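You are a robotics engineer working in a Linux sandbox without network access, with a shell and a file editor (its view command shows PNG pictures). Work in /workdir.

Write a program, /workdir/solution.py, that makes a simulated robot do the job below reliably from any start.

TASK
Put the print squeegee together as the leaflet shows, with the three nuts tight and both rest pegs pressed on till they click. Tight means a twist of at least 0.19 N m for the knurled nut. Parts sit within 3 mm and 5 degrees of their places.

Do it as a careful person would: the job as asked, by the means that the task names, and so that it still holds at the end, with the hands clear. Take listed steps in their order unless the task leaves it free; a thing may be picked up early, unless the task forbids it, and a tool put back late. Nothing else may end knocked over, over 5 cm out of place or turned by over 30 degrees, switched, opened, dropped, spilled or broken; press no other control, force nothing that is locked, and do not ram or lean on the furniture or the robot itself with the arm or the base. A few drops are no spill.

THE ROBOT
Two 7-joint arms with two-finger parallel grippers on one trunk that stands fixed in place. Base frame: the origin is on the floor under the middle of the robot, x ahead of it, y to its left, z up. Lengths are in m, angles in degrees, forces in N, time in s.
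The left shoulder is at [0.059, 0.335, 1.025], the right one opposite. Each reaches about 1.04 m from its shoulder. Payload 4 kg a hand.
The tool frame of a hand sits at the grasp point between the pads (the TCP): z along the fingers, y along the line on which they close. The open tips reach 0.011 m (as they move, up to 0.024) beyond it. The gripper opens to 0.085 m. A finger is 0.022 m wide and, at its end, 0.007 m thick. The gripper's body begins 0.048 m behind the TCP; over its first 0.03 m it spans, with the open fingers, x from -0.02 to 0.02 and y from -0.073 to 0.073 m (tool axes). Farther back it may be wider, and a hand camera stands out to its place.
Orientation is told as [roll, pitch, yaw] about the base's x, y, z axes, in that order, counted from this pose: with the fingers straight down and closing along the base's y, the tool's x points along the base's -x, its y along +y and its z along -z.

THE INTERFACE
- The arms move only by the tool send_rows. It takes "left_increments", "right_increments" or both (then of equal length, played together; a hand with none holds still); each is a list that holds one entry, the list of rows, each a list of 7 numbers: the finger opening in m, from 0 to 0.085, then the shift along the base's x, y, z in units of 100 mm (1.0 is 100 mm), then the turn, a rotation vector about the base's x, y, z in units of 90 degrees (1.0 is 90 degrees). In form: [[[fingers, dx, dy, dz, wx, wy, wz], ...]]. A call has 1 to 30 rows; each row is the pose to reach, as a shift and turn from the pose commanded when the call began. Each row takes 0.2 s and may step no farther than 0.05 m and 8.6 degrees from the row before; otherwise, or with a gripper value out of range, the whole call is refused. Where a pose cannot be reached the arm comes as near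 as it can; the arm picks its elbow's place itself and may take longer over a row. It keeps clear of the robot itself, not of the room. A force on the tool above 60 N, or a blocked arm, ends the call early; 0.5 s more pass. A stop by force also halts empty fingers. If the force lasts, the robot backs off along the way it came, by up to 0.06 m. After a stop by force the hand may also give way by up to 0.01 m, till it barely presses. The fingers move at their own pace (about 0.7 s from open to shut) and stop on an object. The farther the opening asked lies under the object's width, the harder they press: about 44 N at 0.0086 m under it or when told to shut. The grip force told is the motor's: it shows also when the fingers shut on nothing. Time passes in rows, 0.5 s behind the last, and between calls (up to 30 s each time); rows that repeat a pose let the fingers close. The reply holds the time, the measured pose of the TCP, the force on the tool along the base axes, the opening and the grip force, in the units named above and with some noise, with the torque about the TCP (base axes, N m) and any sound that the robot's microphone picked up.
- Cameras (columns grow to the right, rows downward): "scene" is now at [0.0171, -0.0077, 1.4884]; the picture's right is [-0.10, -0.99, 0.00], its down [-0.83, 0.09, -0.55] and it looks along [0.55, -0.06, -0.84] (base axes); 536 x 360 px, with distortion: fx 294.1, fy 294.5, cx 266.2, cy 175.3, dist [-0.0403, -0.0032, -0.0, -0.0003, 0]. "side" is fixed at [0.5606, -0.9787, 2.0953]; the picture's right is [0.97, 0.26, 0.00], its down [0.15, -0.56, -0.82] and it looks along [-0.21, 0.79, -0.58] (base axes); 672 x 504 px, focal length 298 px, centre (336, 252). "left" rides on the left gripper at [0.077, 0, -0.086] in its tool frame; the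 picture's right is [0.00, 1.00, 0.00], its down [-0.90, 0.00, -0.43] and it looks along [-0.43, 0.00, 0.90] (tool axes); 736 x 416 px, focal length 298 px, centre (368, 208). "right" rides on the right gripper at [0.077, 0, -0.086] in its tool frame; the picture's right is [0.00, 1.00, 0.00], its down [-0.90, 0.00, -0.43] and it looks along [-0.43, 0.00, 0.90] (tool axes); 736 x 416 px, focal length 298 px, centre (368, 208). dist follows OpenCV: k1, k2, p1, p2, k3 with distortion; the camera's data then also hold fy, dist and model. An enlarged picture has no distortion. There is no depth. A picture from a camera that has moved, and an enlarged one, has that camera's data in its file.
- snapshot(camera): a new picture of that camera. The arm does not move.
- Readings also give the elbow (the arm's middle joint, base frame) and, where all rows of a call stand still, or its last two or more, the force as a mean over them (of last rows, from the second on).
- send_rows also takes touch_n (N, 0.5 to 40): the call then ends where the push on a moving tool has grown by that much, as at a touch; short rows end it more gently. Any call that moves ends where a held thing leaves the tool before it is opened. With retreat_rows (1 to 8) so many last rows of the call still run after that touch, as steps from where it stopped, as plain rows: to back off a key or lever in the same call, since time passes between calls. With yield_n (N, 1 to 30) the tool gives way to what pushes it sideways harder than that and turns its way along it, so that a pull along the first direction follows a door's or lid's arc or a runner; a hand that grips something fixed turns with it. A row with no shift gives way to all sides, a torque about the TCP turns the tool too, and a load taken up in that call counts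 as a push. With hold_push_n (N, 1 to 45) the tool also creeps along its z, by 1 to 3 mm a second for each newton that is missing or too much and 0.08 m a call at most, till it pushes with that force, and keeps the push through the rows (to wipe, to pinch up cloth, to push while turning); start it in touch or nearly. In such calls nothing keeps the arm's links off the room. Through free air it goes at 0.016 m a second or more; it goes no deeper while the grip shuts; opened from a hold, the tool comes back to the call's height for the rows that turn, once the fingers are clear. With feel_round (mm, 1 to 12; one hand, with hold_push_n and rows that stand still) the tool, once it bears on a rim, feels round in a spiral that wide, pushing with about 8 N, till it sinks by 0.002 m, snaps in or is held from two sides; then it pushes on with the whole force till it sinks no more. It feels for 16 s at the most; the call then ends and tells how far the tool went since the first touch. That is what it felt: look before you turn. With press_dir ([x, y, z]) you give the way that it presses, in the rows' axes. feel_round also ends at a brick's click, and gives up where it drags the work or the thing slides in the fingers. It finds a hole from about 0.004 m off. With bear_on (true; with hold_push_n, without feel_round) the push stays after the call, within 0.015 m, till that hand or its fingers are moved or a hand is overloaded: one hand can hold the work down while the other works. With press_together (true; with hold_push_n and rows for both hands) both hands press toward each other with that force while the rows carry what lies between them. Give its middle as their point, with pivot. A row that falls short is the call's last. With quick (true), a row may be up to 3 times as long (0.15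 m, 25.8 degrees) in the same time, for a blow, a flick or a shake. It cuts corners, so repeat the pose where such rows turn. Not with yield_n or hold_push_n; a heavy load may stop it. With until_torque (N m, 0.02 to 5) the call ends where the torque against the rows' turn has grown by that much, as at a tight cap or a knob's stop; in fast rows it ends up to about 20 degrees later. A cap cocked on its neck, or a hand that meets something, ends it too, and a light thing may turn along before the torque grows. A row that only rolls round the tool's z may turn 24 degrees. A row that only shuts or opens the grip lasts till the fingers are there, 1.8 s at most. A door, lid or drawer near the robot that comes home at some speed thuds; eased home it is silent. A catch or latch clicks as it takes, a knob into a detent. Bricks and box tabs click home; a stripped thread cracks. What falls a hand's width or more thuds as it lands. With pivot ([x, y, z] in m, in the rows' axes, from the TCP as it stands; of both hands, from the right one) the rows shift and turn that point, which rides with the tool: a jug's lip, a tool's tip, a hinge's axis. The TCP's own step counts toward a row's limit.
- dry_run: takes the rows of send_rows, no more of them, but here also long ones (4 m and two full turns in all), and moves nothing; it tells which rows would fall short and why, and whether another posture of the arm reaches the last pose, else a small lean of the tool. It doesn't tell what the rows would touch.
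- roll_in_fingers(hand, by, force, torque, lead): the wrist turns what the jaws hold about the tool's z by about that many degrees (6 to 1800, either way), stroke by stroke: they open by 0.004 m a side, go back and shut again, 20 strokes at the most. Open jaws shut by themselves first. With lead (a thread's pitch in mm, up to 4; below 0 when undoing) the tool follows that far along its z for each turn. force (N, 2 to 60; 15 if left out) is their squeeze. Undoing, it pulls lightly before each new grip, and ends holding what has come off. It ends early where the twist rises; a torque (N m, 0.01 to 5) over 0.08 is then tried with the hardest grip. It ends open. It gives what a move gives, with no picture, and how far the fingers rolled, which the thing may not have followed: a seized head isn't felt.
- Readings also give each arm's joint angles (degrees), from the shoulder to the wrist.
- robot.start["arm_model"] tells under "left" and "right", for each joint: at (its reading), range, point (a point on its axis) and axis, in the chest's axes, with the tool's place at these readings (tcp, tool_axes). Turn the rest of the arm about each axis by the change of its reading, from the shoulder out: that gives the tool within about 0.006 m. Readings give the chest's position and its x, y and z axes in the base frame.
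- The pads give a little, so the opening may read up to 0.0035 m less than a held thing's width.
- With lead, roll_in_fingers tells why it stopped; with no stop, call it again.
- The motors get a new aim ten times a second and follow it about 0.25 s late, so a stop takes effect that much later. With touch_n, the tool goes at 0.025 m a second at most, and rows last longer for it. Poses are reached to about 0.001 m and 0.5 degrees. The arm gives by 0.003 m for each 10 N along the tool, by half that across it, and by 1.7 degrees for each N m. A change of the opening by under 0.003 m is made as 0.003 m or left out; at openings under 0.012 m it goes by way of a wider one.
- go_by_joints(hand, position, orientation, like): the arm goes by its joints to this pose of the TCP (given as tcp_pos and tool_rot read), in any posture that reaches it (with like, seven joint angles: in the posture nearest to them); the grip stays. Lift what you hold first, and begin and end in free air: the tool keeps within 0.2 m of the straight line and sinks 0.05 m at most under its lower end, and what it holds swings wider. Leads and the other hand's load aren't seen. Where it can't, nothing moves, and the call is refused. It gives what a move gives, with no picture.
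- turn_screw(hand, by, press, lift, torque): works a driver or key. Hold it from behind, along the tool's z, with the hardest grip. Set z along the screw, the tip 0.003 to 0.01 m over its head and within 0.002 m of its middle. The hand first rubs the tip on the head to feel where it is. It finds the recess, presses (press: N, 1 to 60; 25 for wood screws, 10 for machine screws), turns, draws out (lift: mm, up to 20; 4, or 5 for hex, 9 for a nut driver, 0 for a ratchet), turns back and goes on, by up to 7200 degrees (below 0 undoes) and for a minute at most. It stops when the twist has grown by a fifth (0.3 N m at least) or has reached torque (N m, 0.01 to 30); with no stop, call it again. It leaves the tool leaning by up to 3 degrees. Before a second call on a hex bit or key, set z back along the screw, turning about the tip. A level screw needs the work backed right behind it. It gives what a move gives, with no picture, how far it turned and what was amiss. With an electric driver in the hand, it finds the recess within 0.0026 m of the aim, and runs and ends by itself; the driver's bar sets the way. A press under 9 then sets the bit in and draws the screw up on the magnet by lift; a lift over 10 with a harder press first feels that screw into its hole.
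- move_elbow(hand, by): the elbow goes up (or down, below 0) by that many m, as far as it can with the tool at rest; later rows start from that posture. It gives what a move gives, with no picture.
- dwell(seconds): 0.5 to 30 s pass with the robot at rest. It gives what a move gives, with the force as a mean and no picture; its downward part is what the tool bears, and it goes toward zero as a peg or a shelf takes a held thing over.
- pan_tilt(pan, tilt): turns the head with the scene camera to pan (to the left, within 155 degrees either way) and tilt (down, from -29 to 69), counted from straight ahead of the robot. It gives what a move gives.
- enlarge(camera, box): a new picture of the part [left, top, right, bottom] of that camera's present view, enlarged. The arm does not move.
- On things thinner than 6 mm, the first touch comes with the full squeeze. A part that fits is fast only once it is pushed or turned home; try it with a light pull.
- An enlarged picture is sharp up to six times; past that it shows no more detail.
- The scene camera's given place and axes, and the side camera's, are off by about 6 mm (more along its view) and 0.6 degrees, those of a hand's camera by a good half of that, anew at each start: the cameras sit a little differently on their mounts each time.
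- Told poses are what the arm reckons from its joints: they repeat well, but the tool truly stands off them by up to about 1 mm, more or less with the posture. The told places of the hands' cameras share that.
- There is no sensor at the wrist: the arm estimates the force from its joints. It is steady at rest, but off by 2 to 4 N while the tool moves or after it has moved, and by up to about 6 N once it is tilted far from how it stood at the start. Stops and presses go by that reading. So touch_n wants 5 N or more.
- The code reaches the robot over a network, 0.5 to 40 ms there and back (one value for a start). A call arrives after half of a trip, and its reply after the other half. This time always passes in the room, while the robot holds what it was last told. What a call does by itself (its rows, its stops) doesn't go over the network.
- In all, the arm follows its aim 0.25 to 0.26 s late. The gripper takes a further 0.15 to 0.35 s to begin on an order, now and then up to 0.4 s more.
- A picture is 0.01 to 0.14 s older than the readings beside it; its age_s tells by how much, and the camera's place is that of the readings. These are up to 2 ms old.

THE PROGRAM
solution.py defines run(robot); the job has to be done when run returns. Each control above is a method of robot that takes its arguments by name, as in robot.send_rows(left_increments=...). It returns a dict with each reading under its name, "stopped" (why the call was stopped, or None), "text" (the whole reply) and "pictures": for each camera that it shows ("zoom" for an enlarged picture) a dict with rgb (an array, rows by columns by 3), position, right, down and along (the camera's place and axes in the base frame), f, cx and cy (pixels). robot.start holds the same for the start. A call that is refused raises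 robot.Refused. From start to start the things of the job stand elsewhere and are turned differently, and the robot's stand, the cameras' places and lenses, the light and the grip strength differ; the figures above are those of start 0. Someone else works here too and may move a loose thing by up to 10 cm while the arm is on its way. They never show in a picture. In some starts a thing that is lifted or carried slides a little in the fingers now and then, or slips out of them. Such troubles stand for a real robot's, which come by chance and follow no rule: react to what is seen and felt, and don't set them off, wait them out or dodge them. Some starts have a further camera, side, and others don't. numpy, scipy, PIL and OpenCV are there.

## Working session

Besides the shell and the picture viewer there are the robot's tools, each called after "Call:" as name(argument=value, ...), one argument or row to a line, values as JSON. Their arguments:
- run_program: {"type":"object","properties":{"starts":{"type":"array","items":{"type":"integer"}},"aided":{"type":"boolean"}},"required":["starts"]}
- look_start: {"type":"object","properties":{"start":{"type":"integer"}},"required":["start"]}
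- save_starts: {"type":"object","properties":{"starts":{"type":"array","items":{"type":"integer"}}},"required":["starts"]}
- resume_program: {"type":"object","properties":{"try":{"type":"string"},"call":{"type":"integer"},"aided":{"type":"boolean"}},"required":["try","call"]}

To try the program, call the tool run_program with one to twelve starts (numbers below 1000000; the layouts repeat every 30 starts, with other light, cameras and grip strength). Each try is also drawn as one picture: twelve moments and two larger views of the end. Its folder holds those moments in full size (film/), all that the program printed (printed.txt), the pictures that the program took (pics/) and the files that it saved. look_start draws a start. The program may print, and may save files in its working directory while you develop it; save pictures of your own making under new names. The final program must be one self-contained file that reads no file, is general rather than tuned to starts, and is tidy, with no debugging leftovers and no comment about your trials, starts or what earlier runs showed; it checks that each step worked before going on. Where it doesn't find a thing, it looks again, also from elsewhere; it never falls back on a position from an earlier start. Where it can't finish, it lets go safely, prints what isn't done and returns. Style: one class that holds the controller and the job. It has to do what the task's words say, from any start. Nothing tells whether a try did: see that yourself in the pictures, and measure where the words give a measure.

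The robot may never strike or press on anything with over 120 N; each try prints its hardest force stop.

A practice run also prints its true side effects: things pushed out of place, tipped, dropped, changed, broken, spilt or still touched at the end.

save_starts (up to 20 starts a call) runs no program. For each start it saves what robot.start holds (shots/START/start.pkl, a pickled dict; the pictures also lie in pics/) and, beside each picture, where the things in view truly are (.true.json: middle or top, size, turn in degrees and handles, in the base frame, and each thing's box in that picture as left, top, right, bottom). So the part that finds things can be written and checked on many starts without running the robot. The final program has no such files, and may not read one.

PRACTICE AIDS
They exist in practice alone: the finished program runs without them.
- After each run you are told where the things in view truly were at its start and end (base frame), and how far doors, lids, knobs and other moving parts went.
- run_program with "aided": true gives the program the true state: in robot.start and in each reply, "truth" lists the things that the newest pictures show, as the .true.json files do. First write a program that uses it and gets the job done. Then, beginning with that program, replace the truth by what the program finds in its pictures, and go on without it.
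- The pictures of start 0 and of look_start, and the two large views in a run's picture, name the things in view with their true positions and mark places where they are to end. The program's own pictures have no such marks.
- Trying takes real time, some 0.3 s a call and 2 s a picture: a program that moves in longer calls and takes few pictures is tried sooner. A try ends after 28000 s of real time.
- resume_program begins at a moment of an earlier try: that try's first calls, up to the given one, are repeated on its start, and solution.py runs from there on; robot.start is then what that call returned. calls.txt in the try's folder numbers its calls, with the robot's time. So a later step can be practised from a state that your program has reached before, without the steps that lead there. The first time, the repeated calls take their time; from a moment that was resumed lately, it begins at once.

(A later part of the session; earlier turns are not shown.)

```bash
cd /workdir && cat src/4_find.py
```

```text
    # ---------------------------------------------------------------- finding the parts

    def plan_view(self, view, height, cell):
        """The picture as seen from straight above on a level plane, rows along x; and which cells it shows."""
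        xs, ys = (np.arange(low, high, cell) for low, high in WORK_AREA)
        pixels = self.project(view, corners(xs, ys, [height])).reshape(len(xs), len(ys), 2)
        return self.sample(view.rgb, pixels), self.in_sight(view, pixels)

    def covered(self, view, names, margin):
        """A copy of the view in which these parts, where known, are marked as hiding what is behind them."""
        view = SimpleNamespace(**{**vars(view), "hidden": view.hidden.copy()})
        for name in set(names) & set(self.parts):
            self.hide(view, self.parts[name], [self.extent(name, margin)])
        return view

    def plate_patches(self, view, name, height):
        """Patches that may be this plate, the likeliest first."""
        width = self.width_of(name) + 5
        rated = [(abs(np.log(patch.length / 255)) * 3 + abs(np.log(patch.width / width))
                  + abs(np.log(patch.area / (250 * width))), patch)
                 for patch in self.patches(view, COLOUR_OF[name], height)
                 if patch.area > 2000 and all(low < v < high for v, (low, high) in zip(patch.middle, WORK_AREA))]
        return [patch for rating, patch in sorted(rated, key=lambda pair: pair[0]) if rating < 1.6]

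    def find_table(self, view):
        """The table's height, from how large the rubber looks."""
        level = view.camera[2, 3] - 750
        for patch in self.plate_patches(view, "rubber", level):
            top = view.camera[2, 3] - 750 * 254 / patch.length
            self.table = top - REST_TOP - PLATES["rubber"].thick
            return True
        return False

    def plate_guesses(self, name, view, patch, levels, rolls):
        """Poses of a plate that would show as this patch, with each of its ends lying at one of these levels."""
        plate = PLATES[name]
        ends = self.project(view, place(frame(patch.middle, patch.yaw), corners((-0.5, 0.5), [0], [0]) * patch.length))
        pairs = [[self.on_level(view, end, self.table + level + plate.thick) for end, level in zip(ends, pair)]
                 for pair in itertools.product(levels, repeat=2)]
        pairs.sort(key=lambda pair: abs(norm(pair[1] - pair[0]) - 254))
        for (first, last), turn, roll in itertools.product(pairs[:5], (0, 180), rolls):
            along = last - first
            pose = frame((first + last) / 2, bearing(along), -bearing((norm(along[:2]), along[2])))
            yield pose @ nudge((0, 0, 0, roll, 0, 0)) @ frame(yaw=turn) @ frame((0, -np.mean(plate.y), 0))

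    def find_plate(self, name, view):
        """Looks for a plate that lies level, as on its rest, and failing that for one that lies anyhow."""
        outline, top = self.plate_outline(name), self.table + REST_TOP + PLATES[name].thick
        for patch in self.plate_patches(view, name, top):
            near = self.look(view.source, place(frame(patch.middle, patch.yaw), corners((-150, 150), (-50, 50), [0])))
            fits = [self.fit([near], outline, self.search(near, outline, guess, 8, 2), (8, 8, 10, 0.1, 0.1, 3))
                    for guess in self.plate_guesses(name, view, patch, [REST_TOP], [0])]
            found, match = max(fits, key=lambda fit: fit[1])
            if match < 0.85 and self.calibrated:
                fits += [self.fit([near], outline, self.search(near, outline, guess, 8, 1.5, 1.5), FREEDOM["dropped"])
                         for guess in self.plate_guesses(name, view, patch, (0, 12, 24, 36), range(-75, 76, 25))]
                mask = self.colour_mask(near.rgb, COLOUR_OF[name]).astype(np.uint8)
                found, match = max(fits, key=lambda fit: fit[1] + 0.05 * (lean(fit[0]) < 1)
                                   + 2 * self.coverage(near, mask, name, fit[0]))
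            self.note("inspect", name, match, near, found, found)
            if match > 0.45:
                self.parts[name] = found
                if name not in self.handled and lean(found) < 1 and abs(found[2, 3] - top) < 6:
                    self.parts["rest of " + name] = raised(found, self.table - found[2, 3])
                return True
        return False

    def find_leaflet(self, view):
        """Looks for the white sheet that leans back behind the parts."""
        white = cv2.GaussianBlur(self.balanced(view.rgb).min(2), (0, 0), 1)
        border = np.array([(x, 0, 0, 0, 1) for x in range(-200, 201, 16)]
                          + [(x, 0, z, -np.sign(x), 0) for x in (-210, 210) for z in range(12, 190, 12)], float)
        inward = np.c_[border[:, 3], 0 * border[:, 3], border[:, 4]]
        probes = np.vstack([border[:, :3] + 4 * inward, border[:, :3] - 5 * inward])
        shifts = corners(np.arange(500, 1000, 6), np.arange(-350, 400, 6), [self.table])
        best = (0.35, None)
        for yaw in np.arange(-75, 76, 2.5):
            pose = frame(yaw=yaw) @ nudge((0, 0, 0, -LEAFLET_LEAN, 0, 0))
            pixels = self.project(view, place(pose, probes) + shifts[:, None])
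            inside, outside = np.split(self.sample(white, pixels), 2, axis=1)
            seen = np.logical_and(*np.split(self.in_sight(view, pixels), 2, axis=1))
            scores = (np.tanh(8 * (inside - np.maximum(outside, 0.9))) * seen).mean(1)
            if scores.max() > best[0]:
                best = (scores.max(), frame(shifts[scores.argmax()]) @ pose)
        self.note("leaflet", best[0])
        if best[1] is not None:
            self.parts["leaflet"] = best[1]
        return best[1] is not None

    def tube_guesses(self, view):
        """Poses at which a grey rectangle as large as the top of the handle's tube shows, the likeliest first."""
        cell = 2.0
        image, seen = self.plan_view(view, self.table + TUBE_TOP, cell)
        image = self.balanced(image)
        coloured = (np.ptp(image, axis=2) > 0.25) | ~seen
        layers = np.dstack([image, coloured]).astype(np.float32)
        middle = np.array(seen.shape[::-1]) / 2
        length, width = round(HALF_LENGTH / cell), round(np.ptp(TUBE_Y) / 2 / cell)
        found = []
        for yaw in np.arange(0, 180, 2.5):
            turn = cv2.getRotationMatrix2D(middle, -yaw, 1)
            turned = cv2.warpAffine(layers, turn, seen.shape[::-1], borderValue=(1, 1, 1, 1))
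            across, along = (norm(cv2.Sobel(turned[..., :3].copy(), -1, *order), axis=2) for order in ((1, 0), (0, 1)))
            sides = cv2.blur(np.tanh(np.maximum(across - along, 0)), (2, 2 * length))
            ends = cv2.blur(np.tanh(np.maximum(along - across, 0) / 2), (2 * width, 3))
            score = sum(np.roll(sides, sign * width, 1) + 1.5 * np.roll(ends, sign * length, 0) for sign in (-1, 1))
            score -= 8 * cv2.blur(turned[..., 3], (2 * width - 4, 2 * length))
            row, column = np.unravel_index(score.argmax(), score.shape)
            y, x = cv2.invertAffineTransform(turn) @ (column, row, 1) * cell
            found.append((score.max(), np.array([WORK_AREA[0][0] + x, WORK_AREA[1][0] + y, self.table]), yaw))
        guesses = []
        for score, middle, yaw in sorted(found, key=lambda guess: -guess[0]):
            if all(norm(middle - other[:3, 3]) > 40 for other in guesses):
                guesses.append(frame(middle, yaw))
        return guesses[:3]

    def find_handle(self, view):
        before = [frame((*place(self.parts[name], (0, np.mean(TUBE_Y), 0))[:2], self.table), heading(self.parts[name]))
                  for name in self.loose("handle")]
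        for tube in before + self.tube_guesses(self.covered(view, ["leaflet"], 0)):
            near = self.look(view.source, place(tube, corners((-150, 150), (-70, 70), (0, PIN_TOP))))
            near, fits = self.covered(near, PLATES, 1), []
            for turn, aside in itertools.product((0, 180), (-15, 0, 15)):
                guess = tube @ frame(yaw=turn) @ frame((0, aside - np.mean(TUBE_Y), 0))
                guess = self.search(near, self.handle_outline, guess, 10, 2.5)
                fits.append(self.fit([near], self.handle_outline, guess, FREEDOM["handle"]))
            found, match = max(fits, key=lambda fit: fit[1] + sum(0.06 * fit[0][:3, 0] @ old[:3, 0] for old in before))
            self.note("inspect", "handle", match, near, found, found); self.note("  ", np.round([f[1] for f in fits], 2).tolist())
            if match > 0.55:
                self.parts["handle"] = found
                return True
        return False

    def map_table(self, view):
        """Maps how much bare table there is round each place, counting the parts' own places as bare."""
        view = self.covered(view, ["leaflet"], 0)
        image, seen = self.plan_view(view, self.table, MAP_CELL)
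        image = self.balanced(image)
        change = cv2.morphologyEx(image, cv2.MORPH_GRADIENT, np.ones((3, 3))).max(2)
        plain = seen & (change < 0.09) & (np.ptp(image, axis=2) < 0.2) & (image.mean(2) > 0.6)
        labels = cv2.connectedComponents(cv2.erode(plain.astype(np.uint8), np.ones((3, 3))), connectivity=4)[1]
        under, beside = (seen & ~self.plan_view(self.covered(view, names, margin), self.table, MAP_CELL)[1]
                         for names, margin in ((set(self.parts) - {"leaflet"}, 36), (["handle"], 45)))
        top = np.isin(labels, labels[beside & (labels > 0)]) | beside
        hull = cv2.convexHull(cv2.findNonZero(top.astype(np.uint8)))
        self.table_top = cv2.fillConvexPoly(np.zeros(top.shape, np.uint8), hull, 1)
        self.bare = MAP_CELL * cv2.distanceTransform(self.table_top & (plain | under), cv2.DIST_L2, 5)
        taken = (self.table_top & seen & ~plain & ~under).astype(np.uint8)
        self.clutter = cv2.morphologyEx(taken, cv2.MORPH_CLOSE, np.ones((9, 9)))

    @staticmethod
    def on_map(chart, points):
        cells = np.round((np.asarray(points)[..., :2] - np.array(WORK_AREA)[:, 0]) / MAP_CELL).astype(int)
        cells = np.clip(cells, 0, np.array(chart.shape) - 1)
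        return chart[cells[..., 0], cells[..., 1]]

    def round_patches(self, view, kind, height):
        """Patches in the colour of the nuts or pegs, but for those of fitted ones, of the rests and of the leaflet."""
        view = self.covered(view, ["leaflet"], 0)
        for x, y in POSTS[kind]:
            if (kind, x) in self.fitted:
                body = self.turned(SHAPES[kind]) * (1.2, 1.2, 1.1)
                self.hide(view, self.parts["handle"] @ frame((x, y, SEATS[kind])), [body])
        for rest in self.loose("rest") if kind == "nut" else ():
            self.hide(view, self.parts[rest], [grown(box, 1) for box in self.part_boxes(rest)[:2]])
        return self.patches(view, COLOUR_OF[kind], height)

    def round_guesses(self, view, kind):
        """Places where a loose nut or peg may lie, each with how unlikely that is."""
        tint, guesses = np.ptp(self.balanced(view.rgb), axis=2), []
        for patch in self.round_patches(view, kind, self.table + 9):
            distance = norm(patch.middle - self.parts["handle"][:3, 3])
            if 150 < patch.area < 1500 and patch.length < 60 and distance < 480:
                halo = self.project(view, self.ring(patch.middle, patch.length / 2 + 7, 40)[:, :3])
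                crowded = np.mean(self.sample(tint, halo[None]) > 0.2)
                solid = patch.area / (patch.length * patch.width)
                doubt = (abs(np.log(patch.area / ROUND_AREA[kind])) + max(patch.length / patch.width - 1.4, 0)
                         + 3 * max(0.7 - solid, 0) + 1.5 * crowded + max(distance - 300, 0) / 200
                         + sum(norm(patch.middle - decoy) < 20 for decoy in self.decoys))
                self.note("   guess", kind, patch.middle[:2].round(), round(patch.area), round(patch.length), round(patch.width), solid, float(crowded), float(doubt))
                guesses.append((doubt, patch.middle))
        return guesses

    def overviews(self):
        """Pictures of the work area: from the head, then from each hand held high over it."""
        for hand in HANDS:
            self.park(hand)
        if "scene" not in self.mount:
            self.ask("pan_tilt", pan=-3, tilt=50)
            self.lens["scene"] = self.ask("snapshot", camera="scene")["pictures"]["scene"]
            self.mount["scene"] = self.told_camera(self.lens["scene"])
        level = self.table or self.mount["scene"][2, 3] - 750
        yield self.look("scene", corners((260, 980), (-330, 330), [level]))
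        for hand, (x, y) in itertools.product(HANDS[::-1], ((400, 120), (620, 200))):
            self.use(hand)
            self.jaws[hand] = WIDE_OPEN
            self.move(hand, stance((x, SIDE[hand] * y, self.shoulder[hand][2] + 40), 0, 5), 40)
            yield self.look(hand)

    def survey(self):
        """Finds the handle, the leaflet and all parts that are still loose."""
        plates = [name for name in PLATES if name not in self.fitted]
        wanted = {kind: sum((kind, x) not in self.fitted for x, _ in POSTS[kind]) for kind in SHAPES}
        guesses, found = {kind: [] for kind in SHAPES}, set()
        for view in self.overviews():
            if self.table is None and not self.find_table(view):
                continue
            finders = {"leaflet": self.find_leaflet, **{name: partial(self.find_plate, name) for name in plates},
                       "handle": self.find_handle}
            for name, find in finders.items():
                if name not in found and find(view):
                    found.add(name)
            if "handle" not in self.parts:
                continue
            self.parts = {name: pose for name, pose in self.parts.items() if kind_of(name) not in SHAPES}
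            for kind in SHAPES:
                guesses[kind] = sorted(guesses[kind] + self.round_guesses(view, kind), key=lambda guess: guess[0])
                chosen = []
                for doubt, middle in guesses[kind]:
                    if doubt < 2.5 and len(chosen) < wanted[kind] and all(norm(middle - other) > 19 for other in chosen):
                        self.parts[f"{kind} {len(chosen) + 1}"] = self.on_table(kind, frame(tilt=90 * (kind == "peg")), middle)
                        chosen.append(middle)
                        if len(chosen) == wanted[kind] and doubt < 1.2:
                            found.add(kind)
            if self.bare is None:
                self.map_table(view)
            if found >= {"leaflet", "handle", *plates, *(kind for kind in SHAPES if wanted[kind])}:
                break
        self.note("survey", found, {n: p[:3, 3].round().tolist() for n, p in self.parts.items()})
        self.require("handle" in self.parts, "the handle is nowhere to be seen")
        for name in plates:
            self.require(name in found, f"the {name} is nowhere to be seen")

    def calibration_poses(self, hand, target):
        """Poses of the hand that show the target from directions as different as can be."""
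        body, obstacles = self.hand_points(WIDE_OPEN), self.obstacles()
        poses = []
        for yaw, tilt in itertools.product(range(-180, 180, 20), (-20, 0, 15, 30)):
            pose = stance((0, 0, 0), yaw, tilt)
            pose[:3, 3] = target - place(pose @ self.mount[hand], (0, 0, 240))
            if self.strain(hand, pose) < 0 and self.clearance(place(pose, body), obstacles) > 30:
                poses.append(pose)
        chosen = poses[:1]
        while len(chosen) < min(8, len(poses)):
            chosen.append(max(poses, key=lambda pose: min(norm(difference(pose, other)[1] * (2, 2, 1)) for other in chosen)))
        return sorted(chosen, key=lambda pose: -SIDE[hand] * self.arm_shape(hand, pose)[2], reverse=True)

    def calibrate(self, hand):
        """Finds how the hand's camera truly sits, from views of the rubber. Tells whether they agree."""
        outline, rubber, sightings = self.plate_outline("rubber"), self.parts["rubber"], []
        for pose in self.calibration_poses(hand, place(rubber, (0, -11, 0))):
            self.travel(hand, pose)
            view = self.look(hand, place(rubber, corners((-140, 140), (-50, 30), (0,))))
            guesses = [self.search(view, outline, raised(rubber, height), 32, 4, 2) for height in range(-30, 31, 10)]
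            seen, match = max((self.fit([view], outline, guess, (8, 8, 10, 2, 2, 3), (4, 3, 2, 1, 0.7))
                               for guess in guesses), key=lambda fit: fit[1])
            if match > 0.8:
                sightings.append((view, seen))
        if len(sightings) < 5:
            return False
        marks = np.array([(-90, 0, 0), (0, 0, 0), (90, 0, 0), (-60, -36, 0), (60, -36, 0)])

        def errors(unknowns):
            points = place(frame(unknowns[6:9], unknowns[9]), marks)
            gaps = [unknowns[:6] / (20, 20, 20, 2, 2, 2)]
            for view, seen in sightings:
                true = SimpleNamespace(camera=view.told @ nudge(unknowns[:6]), f=view.f, centre=view.centre)
                scale = norm(seen[:3, 3] - view.camera[:3, 3]) / view.f
                gaps.append(scale * (self.project(true, points) - self.project(view, place(seen, marks))).ravel())
            return np.concatenate(gaps)

        best = least_squares(errors, np.r_[np.zeros(6), rubber[:3, 3], heading(rubber)])
        self.note("calibrated", len(sightings), float(np.sqrt(np.mean(best.fun ** 2))), best.x)
        if np.sqrt(np.mean(best.fun ** 2)) > 0.5:
            return False
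        self.mount_error[hand] = nudge(best.x[:6])
        self.parts["rubber"] = frame(best.x[6:9], best.x[9])
        return True

    def prepare(self):
        """Looks round, and sets the three cameras right by the rubber."""
        self.survey()
        for hand in HANDS:
            if hand not in self.calibrated:
                self.use(hand)
                self.require(self.calibrate(hand), f"the {hand} camera's views of the rubber do not agree")
                self.calibrated.add(hand)
        rubber = self.parts["rubber"]
        self.table = rubber[2, 3] - REST_TOP - PLATES["rubber"].thick
        view = next(self.overviews())
        if self.find_plate("rubber", view) and norm(self.parts["rubber"][:3, 3] - rubber[:3, 3]) < 35:
            error = frame(rubber[:3, 3] - self.parts["rubber"][:3, 3])
            self.mount_error["scene"] = inverse(view.told) @ error @ view.camera
        self.bare = None
        self.survey()
```

```bash
cd /workdir && cat src/5_handle.py
```

```text
    # ---------------------------------------------------------------- taking and putting

    def width_of(self, name, hold=FINGERS_DOWN):
        """How wide a part is between the jaws, if it lies in the tool frame at this pose."""
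        kind = kind_of(name)
        if kind == "handle":
            return TUBE_Y[1] - (PLATES["bar"].y[0] if "bar" in self.fitted else TUBE_Y[0])
        if kind in PLATES:
            return np.ptp(PLATES[kind].y)
        return SHAPES[kind][-1][1] if abs(hold[1, 2]) > 0.7 else 2 * SHAPES[kind][1][0]

    def grip(self, name, point, yaw, tilt, depth):
        """Pose of a hand whose pads bear on a part round this point, with their lowest edge that far below it."""
        sin, cos = np.sin(np.radians(abs(tilt))), np.cos(np.radians(tilt))
        across = min(FINGER_WIDTH, depth / max(sin, 1e-6))
        behind = (2 * depth - across * sin) / (2 * cos)
        middle = (np.sign(tilt) * (across - FINGER_WIDTH) / 2, 0, self.tip_reach(self.width_of(name)) - behind)
        return stance(point, yaw, tilt) @ frame(np.negative(middle))

    def tips(self, opening):
        return corners((-FINGER_WIDTH / 2, FINGER_WIDTH / 2), (-opening / 2, opening / 2), [self.tip_reach(opening)])

    def room_at(self, pose, opening, without=()):
        """How clear of other things the hand is at this pose and just above it."""
        body, obstacles = self.hand_points(opening), self.obstacles(without)
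        return min(self.clearance(place(raised(pose, height), body), obstacles) for height in (0, 30, 60))

    def height_of(self, pose, opening):
        """How far above the table the hand's lowest point is."""
        return place(pose, self.hand_points(opening))[:, 2].min() - self.table

    def look_past(self, hand, points):
        """A picture of these points in which the part in the hand is marked as hiding them."""
        view = self.look(hand, points)
        if self.held[hand]:
            self.hide(view, self.pose(hand) @ self.held[hand].pose, [self.extent(self.held[hand].name, 1)])
        return view

    def measure(self, view, name, span):
        """Measures the handle or a plate in a close view. Tells whether it is within the span of where it was thought."""
        pose, outline, freedom = self.parts[name], self.outline_of(name), FREEDOM[name]
        if name == "handle":
            view = self.covered(view, set(PLATES) - {held.name for held in self.held.values() if held}, 1)
        guesses = [pose, self.search(view, outline, pose, span, 4)]
        if name in self.handled & set(PLATES):
            freedom = FREEDOM["dropped"]
            guesses += [self.search(view, outline, raised(pose, height) @ nudge((0, 0, 0, roll, 0, 0)), span, 2, 1.5)
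                        for height, roll in itertools.product((-8, 0, 8), (-15, 0, 15))]
        found, match = max((self.fit([view], outline, guess, freedom) for guess in guesses), key=lambda fit: fit[1])
        self.note("inspect", name, match, view, found, pose)
        if match > 0.6:
            self.parts[name] = found
        return match > 0.6

    def inspect(self, hand, name, near, span=12, focus=None):
        """Measures the handle or a plate from close above the pose at which the hand is to work. Returns the view."""
        pose = self.parts[name]
        marks = self.outline_of(name)(place(inverse(pose) @ raised(near, 60) @ self.mount[hand], (0, 0, 0)))[:, :3]
        if focus is not None:
            marks = np.vstack([marks, np.repeat(focus, len(marks) // 4, axis=0)])
        self.travel(hand, self.viewpoint(hand, near, place(pose, marks), (45, 70, 100)))
        view = self.look_past(hand, place(pose, self.extent(name, span + 4)))
        self.require(self.measure(view, name, span), f"the {name} is not where it was seen")
        return view

    def look_again(self, hand, name):
        """Measures a standing nut or peg from right above it. Returns how far it is from where it was thought."""
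        pose, outline = self.parts[name], self.outline_of(name)
        view = self.look(hand, place(pose, self.extent(name, 10)))
        found, match = self.fit([view], outline, self.search(view, outline, pose, 5, 0), (4, 4, 0, 0, 0, 0))
        self.note("inspect", name, match, view, found, pose)
        self.require(match > 0.55, f"the {name} is not where it was seen")
        self.parts[name] = found
        return found[:3, 3] - pose[:3, 3]

    def pick(self, hand, name, tool, spare):
        """Takes a part with the hand at this pose and lifts it a little."""
        width, is_round = self.width_of(name, inverse(tool) @ self.parts[name]), kind_of(name) in SHAPES
        self.jaws[hand] = width + spare
        self.travel(hand, raised(tool, 20))
        self.settle(hand, raised(tool, 20))
        if is_round and lean(tool @ FINGERS_DOWN) < 1 and lean(self.parts[name]) < 1:
            tool = frame(self.look_again(hand, name)) @ tool
            self.settle(hand, raised(tool, 20))
        if self.lower_to(hand, tool[2, 3], pace=3) > (4.5 if is_round else 2):
            self.give_up_on(hand, tool, f"the fingers met something over the {name}")
        if abs(self.set_jaws(hand, 0) - width + 1) > 3.5:
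            self.set_jaws(hand, max(self.opening(hand), width) + 8)
            raise RuntimeError(f"the fingers missed the {name}")
        self.note("gripped", name, self.opening(hand), self.now[hand + "_finger_force"])
        self.held[hand] = SimpleNamespace(name=name, width=width, pose=inverse(self.pose(hand)) @ self.parts[name])
        self.handled.add(name)
        self.lift(hand, 25)
        self.check_hold(hand)

    def grips_still(self, hand):
        if self.held[hand] and abs(self.opening(hand) - self.held[hand].width + 1) > 3.5:
            self.held[hand] = None
        return self.held[hand] is not None

    def check_hold(self, hand):
        name = self.held[hand].name
        self.require(self.grips_still(hand), f"the {name} slipped out of the fingers")

    def measure_hold(self, hand):
        """Measures how the held part lies in the fingers."""
        self.check_hold(hand)
        held = self.held[hand]
        pose, outline = self.pose(hand) @ held.pose, self.outline_of(held.name)
        view = self.look(hand, place(pose, self.extent(held.name, 10)))
        freedom, to_jaws = (5, 2, 3, 0.5, 3, 1), np.eye(4)
        if held.name not in PLATES:
            freedom, to_jaws = (4, 2, 3, 0.5, 5, 0), frame(yaw=heading(inverse(held.pose)))
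        fits = []
        for x, z in itertools.product((0, 5, -5), (0, 5)):
            slid = self.pose(hand) @ frame((x, 0, z)) @ held.pose @ to_jaws
            fits.append(self.fit([view], outline, slid, freedom, (4, 3, 2, 1, 0.7, 0.7)))
            if fits[-1][1] > 0.9:
                break
        found, match = max(fits, key=lambda fit: fit[1])
        self.note("hold", held.name, match, view, found, pose @ to_jaws)
        self.require(match > 0.6, f"the {held.name} has shifted in the fingers")
        held.pose = inverse(self.pose(hand)) @ found @ inverse(to_jaws)

    def set_down(self, hand, target):
        """Sets the held part down at this pose, and lets go once it bears on something."""
        tool = target @ inverse(self.held[hand].pose)
        self.travel(hand, raised(tool, 20))
        self.settle(hand, raised(tool, 12))
        gap = self.lower_to(hand, tool[2, 3] - 9, 6, 1.5) - 9
        self.note("set down", gap)
        self.check_hold(hand)
        self.release(hand)

    def touch_down(self, hand, tool):
        """Sets the shut fingertips on what they meet at this pose. Returns how far above the pose that is."""
        self.jaws[hand] = 0
        self.travel(hand, raised(tool, 20))
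        self.settle(hand, raised(tool, 20))
        return self.lower_to(hand, tool[2, 3] - 6, 6) - 6

    def press_on(self, hand, point, yaw, forces):
        """Presses on a point with the shut fingertips. Returns how far above the point they came to rest."""
        tool = stance(point + (0, 0, self.tip_reach(0)), yaw)
        self.touch_down(hand, tool)
        for force in forces:
            reply = self.send(hand, [((0, 0, 0), (0, 0, 0))] * 8, hold_push_n=force, yield_n=2)
            self.note("pressed", self.pose(hand)[2, 3] - tool[2, 3], self.now[hand + "_ft_force"], reply.get("heard"))
        gap = self.pose(hand)[2, 3] - tool[2, 3]
        self.lift(hand, 35)
        return gap

    def release(self, hand, spare=8):
        held = self.held[hand]
        self.parts[held.name] = self.pose(hand) @ held.pose
        self.set_jaws(hand, held.width + spare)
        self.held[hand] = None
        self.lift(hand, 30)

    # ---------------------------------------------------------------- the rubber and the bar

    def plan_plate(self, name):
        """The hand, its pose on the plate and the plate's pose on the handle that strain the arm least; or None."""
        plate, width, options = PLATES[name], self.width_of(name), []
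        for hand, yaw, tilt, offset, depth, turn in itertools.product(
                HANDS, (0, 180), range(-24, 33, 8), range(-65, 66, 10), (plate.thick - 1.2, 4.2),
                (0, 180) if name == "bar" else (0,)):
            grip = frame((0, np.mean(plate.y), 0), yaw) @ self.grip(name, (-offset, 0, 0), 0, tilt, depth)
            seat = frame((0, 0, TUBE_TOP + depth + 1), turn)
            poses = (self.parts[name] @ grip, self.parts["handle"] @ seat @ grip)
            strain = max(self.strain(hand, raised(pose, height)) for pose in poses for height in (0, 60))
            swing = abs(self.arm_shape(hand, poses[0])[2] - self.arm_shape(hand, poses[1])[2])
            cost = 3 * max(strain + 8, 0) + abs(tilt) - tilt / 3 + abs(offset - 15) / 2 + swing / 15 - 20 * depth
            if strain < 8:
                options.append((cost, hand, grip, seat, poses))
        for _, hand, grip, seat, poses in sorted(options, key=lambda option: option[0]):
            if self.height_of(poses[0], width) > 0 and self.room_at(poses[0], width + PLATE_SPARE, (name,)) > 1.5:
                if self.room_at(poses[1], width + 8, (name, "handle")) > 3:
                    return hand, grip, seat
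        return None

    def look_over(self, name):
        """Measures a plate that has been dropped. Returns the hand that did so and the pose that it looked from."""
        pose = self.parts[name]
        middle = place(pose, (0, np.mean(PLATES[name].y), 0))
        options = [(self.effort(hand, near) + abs(tilt) + 15 * (turn % 180 == 0), hand, near)
                   for hand, turn, tilt in itertools.product(HANDS, range(0, 360, 90), (0, 15, -15, 30))
                   for near in [stance(middle, bearing(pose[:3, 0]) + turn, tilt)]]
        _, hand, near = min(options, key=lambda option: option[0])
        self.use(hand)
        self.jaws[hand] = WIDE_OPEN
        view = self.inspect(hand, name, raised(near, 40), 16)
        if norm((self.parts[name] - self.parts["handle"])[:2, 3]) < 15:
            self.measure(view, "handle", 6)
        return hand, near

    def drag_clear(self, name):
        """Draws a plate that the fingers can't get round off what it leans on, or away from what it lies against."""
        pose, plate, obstacles = self.parts[name], PLATES[name], self.obstacles((name,))
        ahead = frame(yaw=bearing(pose[:3, 0]))[:3, 1] * DRAG
        body = place(pose, self.skin(self.plate_box(name), 8))
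        ways = sorted((ahead, -ahead), key=lambda way: -way @ pose[:3, 2] * 5 * (lean(pose) > 8)
                      - self.clearance(body + way, obstacles))
        way, options = ways[self.drags % 3 == 2], []
        self.drags += 1
        edges = place(pose, [(0, y, 0) for y in plate.y])
        spot = edges[edges[:, 2].argmax()] if lean(pose) > 8 else edges.mean(0)
        for hand, x, yaw in itertools.product(HANDS, (0, -22, 22, -45, 45), range(0, 360, 90)):
            tool = stance(spot + x * pose[:3, 0] + (0, 0, self.tip_reach(0)), bearing(way) + yaw)
            room = min(self.room_at(frame(share * way) @ tool, 0, (name,)) for share in (0, 0.5, 1))
            options.append((self.effort(hand, tool) + abs(x) / 3 - 10 * min(room, 5), hand, tool))
        cost, hand, tool = min(options, key=lambda option: option[0])
        self.require(cost < np.inf, f"no hand reaches the {name}")
        self.note("DRAG", name, hand, way, lean(pose))
        self.use(hand)
        self.touch_down(hand, tool)
        self.send(hand, [(way * i / 10, (0, 0, 0)) for i in range(1, 11)], hold_push_n=8)
        self.lift(hand, 40)

    def lay_plate(self, name, hand, grip, seat):
        """Takes the plate, lowers it till the studs are well into its holes, and lets it slide down them."""
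        self.note("plan", name, hand, p6(grip @ FINGERS_DOWN))
        self.use(hand)
        self.jaws[hand] = WIDE_OPEN
        self.inspect(hand, name, self.parts[name] @ grip)
        self.pick(hand, name, self.parts[name] @ grip, PLATE_SPARE)
        self.measure_hold(hand)

        def lowest():
            tool = self.parts["handle"] @ seat @ inverse(self.held[hand].pose)
            return raised(tool, self.parts["handle"][2, 3] + TUBE_TOP + 1 - place(tool, self.tips(self.width_of(name)))[:, 2].min())

        for _ in range(4):
            self.inspect(hand, "handle", lowest())
            self.travel(hand, raised(lowest(), 14))
            self.measure_hold(hand)
            tool = lowest()
            self.settle(hand, raised(tool, 12))
            self.note("aim", difference(self.pose(hand), raised(tool, 12)))
            self.lower_to(hand, tool[2, 3], pace=1.5)
            self.check_hold(hand)
            underside = (self.pose(hand) @ self.held[hand].pose)[2, 3] - PLATES[name].thick
            self.note("in by", self.parts["handle"][2, 3] + STUD_TOP - underside)
            if underside < self.parts["handle"][2, 3] + STUD_TOP - 2.8:
                self.release(hand)
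                self.parts[name] = self.parts["handle"] @ frame((0, 0, PLATES[name].seat), heading(seat))
                self.inspect(hand, name, tool, 4)
                return tool
            self.lift(hand, 20)
        raise RuntimeError(f"the {name} does not go over the studs")

    def heights_on_studs(self, name):
        """How far above its seat the plate is at the two outer studs; None if it isn't on them."""
        pose = inverse(self.parts["handle"]) @ self.parts[name]
        holes = place(pose, [(x, 0, 0) for x in STUDS[::2]])[::1 if pose[0, 0] > 0 else -1]
        gaps = holes - [(x, 0, PLATES[name].seat) for x in STUDS[::2]]
        on_them = np.abs(gaps[:, :2]).max() < 4 and holes[:, 2].max() < STUD_TOP + PLATES[name].thick - 2
        return gaps[:, 2] if on_them and (name == "bar" or pose[0, 0] > 0) else None

    def fit_plate(self, name):
        if name in self.handled:
            hand, tool = self.look_over(name)
        if name not in self.handled or self.heights_on_studs(name) is None:
            plan = self.plan_plate(name)
            if plan is None:
                self.drag_clear(name)
                raise RuntimeError(f"the fingers had no room round the {name}")
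            hand, tool = plan[0], self.lay_plate(name, *plan)
        for _ in range(3):
            heights = self.heights_on_studs(name)
            self.note("seat", heights)
            self.require(heights is not None, f"the {name} is not on the studs")
            if heights.max() < 2.5:
                self.fitted.add(name)
                del self.parts[name]
                return
            point = place(self.parts["handle"], (STUDS[::2][heights.argmax()] / 2, -4, PLATES[name].seat))
            presser = min(HANDS, key=lambda other: self.effort(other, stance(point, heading(tool))) + 20 * (other != hand))
            self.use(presser)
            self.press_on(presser, point, heading(tool), [15])
            self.use(hand)
            self.jaws[hand] = WIDE_OPEN
            self.inspect(hand, name, tool, 4)
        raise RuntimeError(f"the {name} sticks on the studs")
```

```bash
cd /workdir && cat src/6_round.py
```

```text
    # ---------------------------------------------------------------- readying the nuts and pegs

    def loose(self, *kinds):
        return [name for name in self.parts if kind_of(name) in kinds]

    def on_table(self, name, pose, spot):
        """The pose shifted so that the part rests on the table with its middle over the spot."""
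        body = place(pose, self.turned(SHAPES[kind_of(name)]))
        return frame((*(spot[:2] - self.middle(name, pose)[:2]), self.table - body[:, 2].min())) @ pose

    @staticmethod
    def middle(name, pose):
        return place(pose, (0, 0, SHAPES[kind_of(name)][-1][1] / 2))

    def close_view(self, hand, point):
        """A clear pose of the hand that shows a point from near by and from well above."""
        options = []
        for yaw, tilt, distance in itertools.product(range(-180, 180, 30), (-25, -10, 5, 25, 40), (150, 190)):
            pose = stance((0, 0, 0), yaw, tilt)
            pose[:3, 3] = point - place(pose @ self.mount[hand], (0, -0.2 * distance, distance))
            swing = self.arm_shape(hand, pose)[2] / 10
            options.append((self.effort(hand, pose) + self.crowding(pose) + abs(tilt) + distance / 3 + abs(swing), pose))
        for cost, pose in sorted(options, key=lambda option: option[0]):
            if cost < np.inf and self.room_at(pose, WIDE_OPEN) > 12:
                return pose
        raise RuntimeError("there is no room for a close look")

    def fits_on_table(self, name, view, mask, spot):
        """Fits of a nut or peg that lies, stands or is upside down on the table."""
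        kind, outline = kind_of(name), self.outline_of(name)
        lying = [self.on_table(name, frame(yaw=yaw, tilt=90), spot) for yaw in range(0, 360, 15)]
        lying.sort(key=lambda pose: -self.coverage(view, mask, kind, pose))
        fits = [self.fit([view], outline, pose, (1, 8, 8, 20, 1, 0)) for pose in lying[:6]]
        for tilt in (0, 180):
            pose = self.search(view, outline, self.on_table(name, frame(tilt=tilt), spot), 13, 0)
            fits.append(self.fit([view], outline, pose, (8, 8, 1, 0, 0, 0)))
        return fits

    def fits_anyhow(self, name, view, mask):
        """Fits of a nut or peg that lies on other things or leans against them."""
        kind, outline, fits = kind_of(name), self.outline_of(name), []
        pixel = np.argwhere(mask).mean(0)[::-1]
        for tilt in (0, 25, 60, 90, 120, 155, 180):
            poses = []
            for level, yaw in itertools.product((10, 18, 26, 34, 42), range(0, 360, 20) if tilt % 180 else [0]):
                pose = frame(self.on_level(view, pixel, self.table + level), yaw, tilt)
                poses.append(pose @ frame(-self.middle(name, np.eye(4))))
            poses.sort(key=lambda pose: -self.coverage(view, mask, kind, pose))
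            freedom = {0: (8, 8, 8, 0, 0, 0), 90: (8, 8, 8, 20, 1, 0)}.get(tilt % 180, (8, 8, 8, 15, 15, 0))
            fits += [self.fit([view], outline, pose, freedom) for pose in poses[:4]]
        return [fit for fit in fits if place(fit[0], self.turned(SHAPES[kind]))[:, 2].min() > self.table - 3]

    def inspect_round(self, hand, name):
        """Measures where a nut or peg is, and whether it stands, lies, leans or is upside down."""
        kind, middle = kind_of(name), self.middle(name, self.parts[name])
        self.use(hand)
        self.jaws[hand] = WIDE_OPEN
        self.travel(hand, self.close_view(hand, middle))
        view = self.look(hand, middle + corners((-42, 42), (-42, 42), (0,)))
        patches = [patch for patch in self.round_patches(view, kind, middle[2])
                   if patch.area > 150 and norm(patch.middle - middle) < 45]
        self.decoys.append(middle)
        self.require(patches, f"the {name} is not where it was seen")
        patch = min(patches, key=lambda patch: norm(patch.middle - middle))
        mask = cv2.fillConvexPoly(np.zeros_like(view.hidden), cv2.convexHull(patch.contour), 1)

        def merit(fit):
            pose, match = fit
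            return match + self.coverage(view, mask, kind, pose) + 0.12 * (lean(pose) > 135) + 0.08 * steady(pose)

        best = max(self.fits_on_table(name, view, mask, patch.middle), key=merit)
        self.note("   fits", merit(best), lean(best[0]))
        if best[1] < 0.85 or merit(best) < 2.85:
            best = max([best] + self.fits_anyhow(name, view, mask), key=lambda fit: merit(fit) + 0.08 * (fit is best))
            self.note("   ANYHOW", merit(best), lean(best[0]))
        self.note("inspect", name, best[1], view, best[0], self.parts[name])
        self.require(best[1] > 0.55, f"the {name} is hard to make out")
        self.decoys.pop()
        self.parts[name] = best[0]

    def grip_yaws(self, pose):
        """Headings of a hand whose jaws close on a round part's level diameter."""
        if steady(pose) and abs(pose[2, 2]) > 0.5:
            return np.arange(-180, 180, 15)
        return bearing(pose[:3, 2]) + np.array([0, 180])

    def turning_grips(self, name, pose):
        """Tilted poses of a hand that can turn a nut or peg by a right angle, each with its tilt after that."""
        body = place(pose, self.turned(SHAPES[kind_of(name)]))
        for tilt, yaw in itertools.product(TURNING_TILTS, self.grip_yaws(pose)):
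            tool, after = stance(self.middle(name, pose), yaw, tilt), tilt - 90 * np.sign(tilt)
            tips, later_up = place(tool, self.tips(self.width_of(name))), frame(yaw=yaw, tilt=tilt - after)[:3, 2]
            for up, gap in ((np.eye(3)[2], 1.8), (later_up, TURNED_GAP[kind_of(name)])):
                tool[:3, 3] += up * ((body @ up).min() - (tips @ up).min() + gap)
            if lean(stance((0, 0, 0), 0, after) @ inverse(tool) @ pose) < lean(pose) - 45:
                yield tool, after

    def carrying_grips(self, name, pose, tilts, tight=False):
        """Poses of a hand on a nut or peg, each with its tilt; in a tight place also off its middle or by its ends."""
        kind, point, yaws = kind_of(name), self.middle(name, pose), self.grip_yaws(pose)
        heights = place(pose, self.turned(SHAPES[kind]))[:, 2]
        standing = len(yaws) > 2
        if standing:
            point[2] = heights.max()
        elif tight and steady(pose):
            yaws = np.r_[yaws, yaws + 90]
        for tilt, yaw in itertools.product(tilts, yaws):
            depth = STANDING_GRIP[kind] + min(abs(tilt) / 15, 1.5) if standing else point[2] - heights.min() - 1.8
            for offset in (0, -4, 4, -8, 8) if tight and abs(tilt) < 20 else (0,):
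                yield self.grip(name, place(frame(point, yaw), (offset, 0, 0)), yaw, tilt, depth - 2 * tight), tilt

    def effort(self, hand, pose):
        """Zero where the arm is at ease at and above this pose; infinite where it can't be there."""
        strain = max(self.strain(hand, raised(pose, height)) for height in (0, 60))
        return max(strain + 25, 0) if strain < 5 else np.inf

    def crowding(self, pose):
        """Grows with how much of the hand is over things on the table whose shape is not known."""
        body = place(pose, corners((-40, 0, 50, 100), (-70, 0, 70), (0, -50, -100, -150)))
        return 60 * self.on_map(self.clutter, body).mean()

    def is_clear(self, name, pose, tool, spare):
        """Whether the hand has room round a part at this pose, with its jaws that much wider."""
        opening = self.width_of(name, inverse(tool) @ pose) + spare
        return self.height_of(tool, opening) > -1 and self.room_at(tool, opening, (name,)) > spare / 8

    def upright_grip(self, hand, name):
        """The hand's best pose straight above a part that stands upright, or None."""
        pose, opening = self.parts[name], self.width_of(name) + ROUND_SPARE
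        if lean(pose) > 6:
            return None
        options = [(self.effort(hand, tool) + self.crowding(tool) + abs(self.arm_shape(hand, tool)[2]) / 20, tool)
                   for tool, _ in self.carrying_grips(name, pose, (0,))]
        options = [(cost - 3 * min(self.room_at(tool, opening, (name,)), 10), tool)
                   for cost, tool in options if cost < np.inf and self.is_clear(name, pose, tool, ROUND_SPARE)]
        return min(options, key=lambda option: option[0])[1] if options else None

    def free_spots(self, name):
        """Bare places on the table that both hands reach, the best first."""
        places = corners(*(np.arange(low, high, 12) for low, high in WORK_AREA), [self.table])
        room = self.on_map(self.bare, places)
        for into, half in self.obstacles((name,)) + self.as_obstacles(self.parts["handle"], [FOOTPRINT]):
            room = np.minimum(room, norm(np.maximum(np.abs(place(into, places)) - half, 0), axis=1))
        reach = np.array([norm((places - self.shoulder[hand])[:, :2], axis=1) for hand in HANDS])
        rating = np.minimum(room, 70) - np.abs(reach - 540).max(0) / 6
        spots = []
        for index in np.argsort(-rating):
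            if room[index] > 32 and reach[:, index].max() < 690 and all(norm(places[index] - spot) > 40 for spot in spots):
                spots.append(places[index])
        return spots[:6]

    def ways_to_take(self, name, pose, grips, spare, hands=HANDS):
        """Those grips on a part that a hand can take, the best first, each with how the part then meets the table."""
        ways = []
        for tool, tilt in grips:
            hold = inverse(tool) @ pose
            cost = lean(tool @ FINGERS_DOWN) / 2 + self.crowding(tool) + 2 * abs(self.middle(name, hold)[0])
            ways += [(cost + self.effort(hand, tool), hand, tool, stance((0, 0, 0), 0, tilt) @ hold) for hand in hands]
        for cost, hand, tool, carried in sorted(ways, key=lambda way: way[0]):
            if cost < np.inf and self.is_clear(name, pose, tool, spare):
                yield hand, tool, carried

    def place_for(self, hand, name, hold, carried):
        """Where the hand, with this hold on a part, can set it down so that it is upright or can be turned."""
        options = []
        for (rank, spot), yaw in itertools.product(enumerate(self.free_spots(name)), range(0, 360, 20)):
            target = self.on_table(name, frame(yaw=yaw) @ carried, spot)
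            tool = target @ inverse(hold)
            swing = self.arm_shape(hand, tool)[2] - self.arm_shape(hand, self.parts[name] @ inverse(hold))[2]
            options.append((self.effort(hand, tool) + 6 * rank + abs(swing) / 15, target, tool))
        for cost, target, tool in sorted(options, key=lambda option: option[0]):
            if cost < np.inf and self.is_clear(name, target, tool, ROUND_SPARE):
                turns = self.ways_to_take(name, target, self.turning_grips(name, target), ROUND_SPARE)
                if lean(target) < 20 or not steady(target) or any(turns):
                    return target
        return None

    def plan_shift(self, name, hands):
        """A hand, its pose on the part, how much wider its jaws open, and the part's new pose; or None."""
        pose, tilts = self.parts[name], (0, -12, 12, -24, 24, -33, 36, 45)
        for grips, spare in ((self.turning_grips(name, pose) if steady(pose) else (), ROUND_SPARE),
                             (self.carrying_grips(name, pose, tilts), ROUND_SPARE),
                             (self.carrying_grips(name, pose, tilts, tight=True), TIGHT_SPARE)):
            for hand, tool, carried in itertools.islice(self.ways_to_take(name, pose, grips, spare, hands), 5):
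                target = self.place_for(hand, name, inverse(tool) @ pose, carried)
                if target is not None:
                    return hand, tool, spare, target
        return None

    def shift(self, name):
        """Takes a nut or peg to a free spot, and turns it toward upright on the way if it can."""
        nearest = min(HANDS, key=lambda hand: norm(self.parts[name][:3, 3] - self.shoulder[hand]))
        self.inspect_round(nearest, name)
        plan = self.plan_shift(name, HANDS)
        if plan and plan[0] != nearest:
            self.inspect_round(plan[0], name)
            plan = self.plan_shift(name, plan[:1]) or plan
        self.require(plan, f"no hand can take the {name} where it lies")
        hand, tool, spare, target = plan
        self.note("shift", name, hand, spare, lean(self.parts[name]), lean(target), target[:3, 3])
        self.pick(hand, name, tool, spare)
        self.set_down(hand, target)

    def take_upright(self, hand, kind):
        """Gets a nut or peg into the hand, upright and on the hand's axis."""
        names = self.loose(kind)
        self.require(names, f"no {kind} is in sight")
        name = min(names, key=lambda name: norm(self.parts[name][:3, 3] - self.shoulder[hand]))
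        for _ in range(7):
            if self.upright_grip(hand, name) is None:
                self.shift(name)
                continue
            self.inspect_round(hand, name)
            tool = self.upright_grip(hand, name)
            if tool is not None:
                self.pick(hand, name, tool, ROUND_SPARE)
                return name
        raise RuntimeError(f"the {name} does not come upright")

    def in_the_way(self, handle):
        """Nuts and pegs that the handle at this pose, with the rubber on it, would cover or keep the fingers from."""
        footprint, names = self.as_obstacles(handle, [FOOTPRINT]), []
        for name in self.loose(*SHAPES):
            middle = self.middle(name, self.parts[name])
            unchanged = handle is self.parts["handle"] and place(inverse(handle), middle)[1] > FLANGE_Y[1]
            if not unchanged and self.clearance(middle[None], footprint) < (20 if lean(self.parts[name]) < 20 else 33):
                names.append(name)
        return names
```

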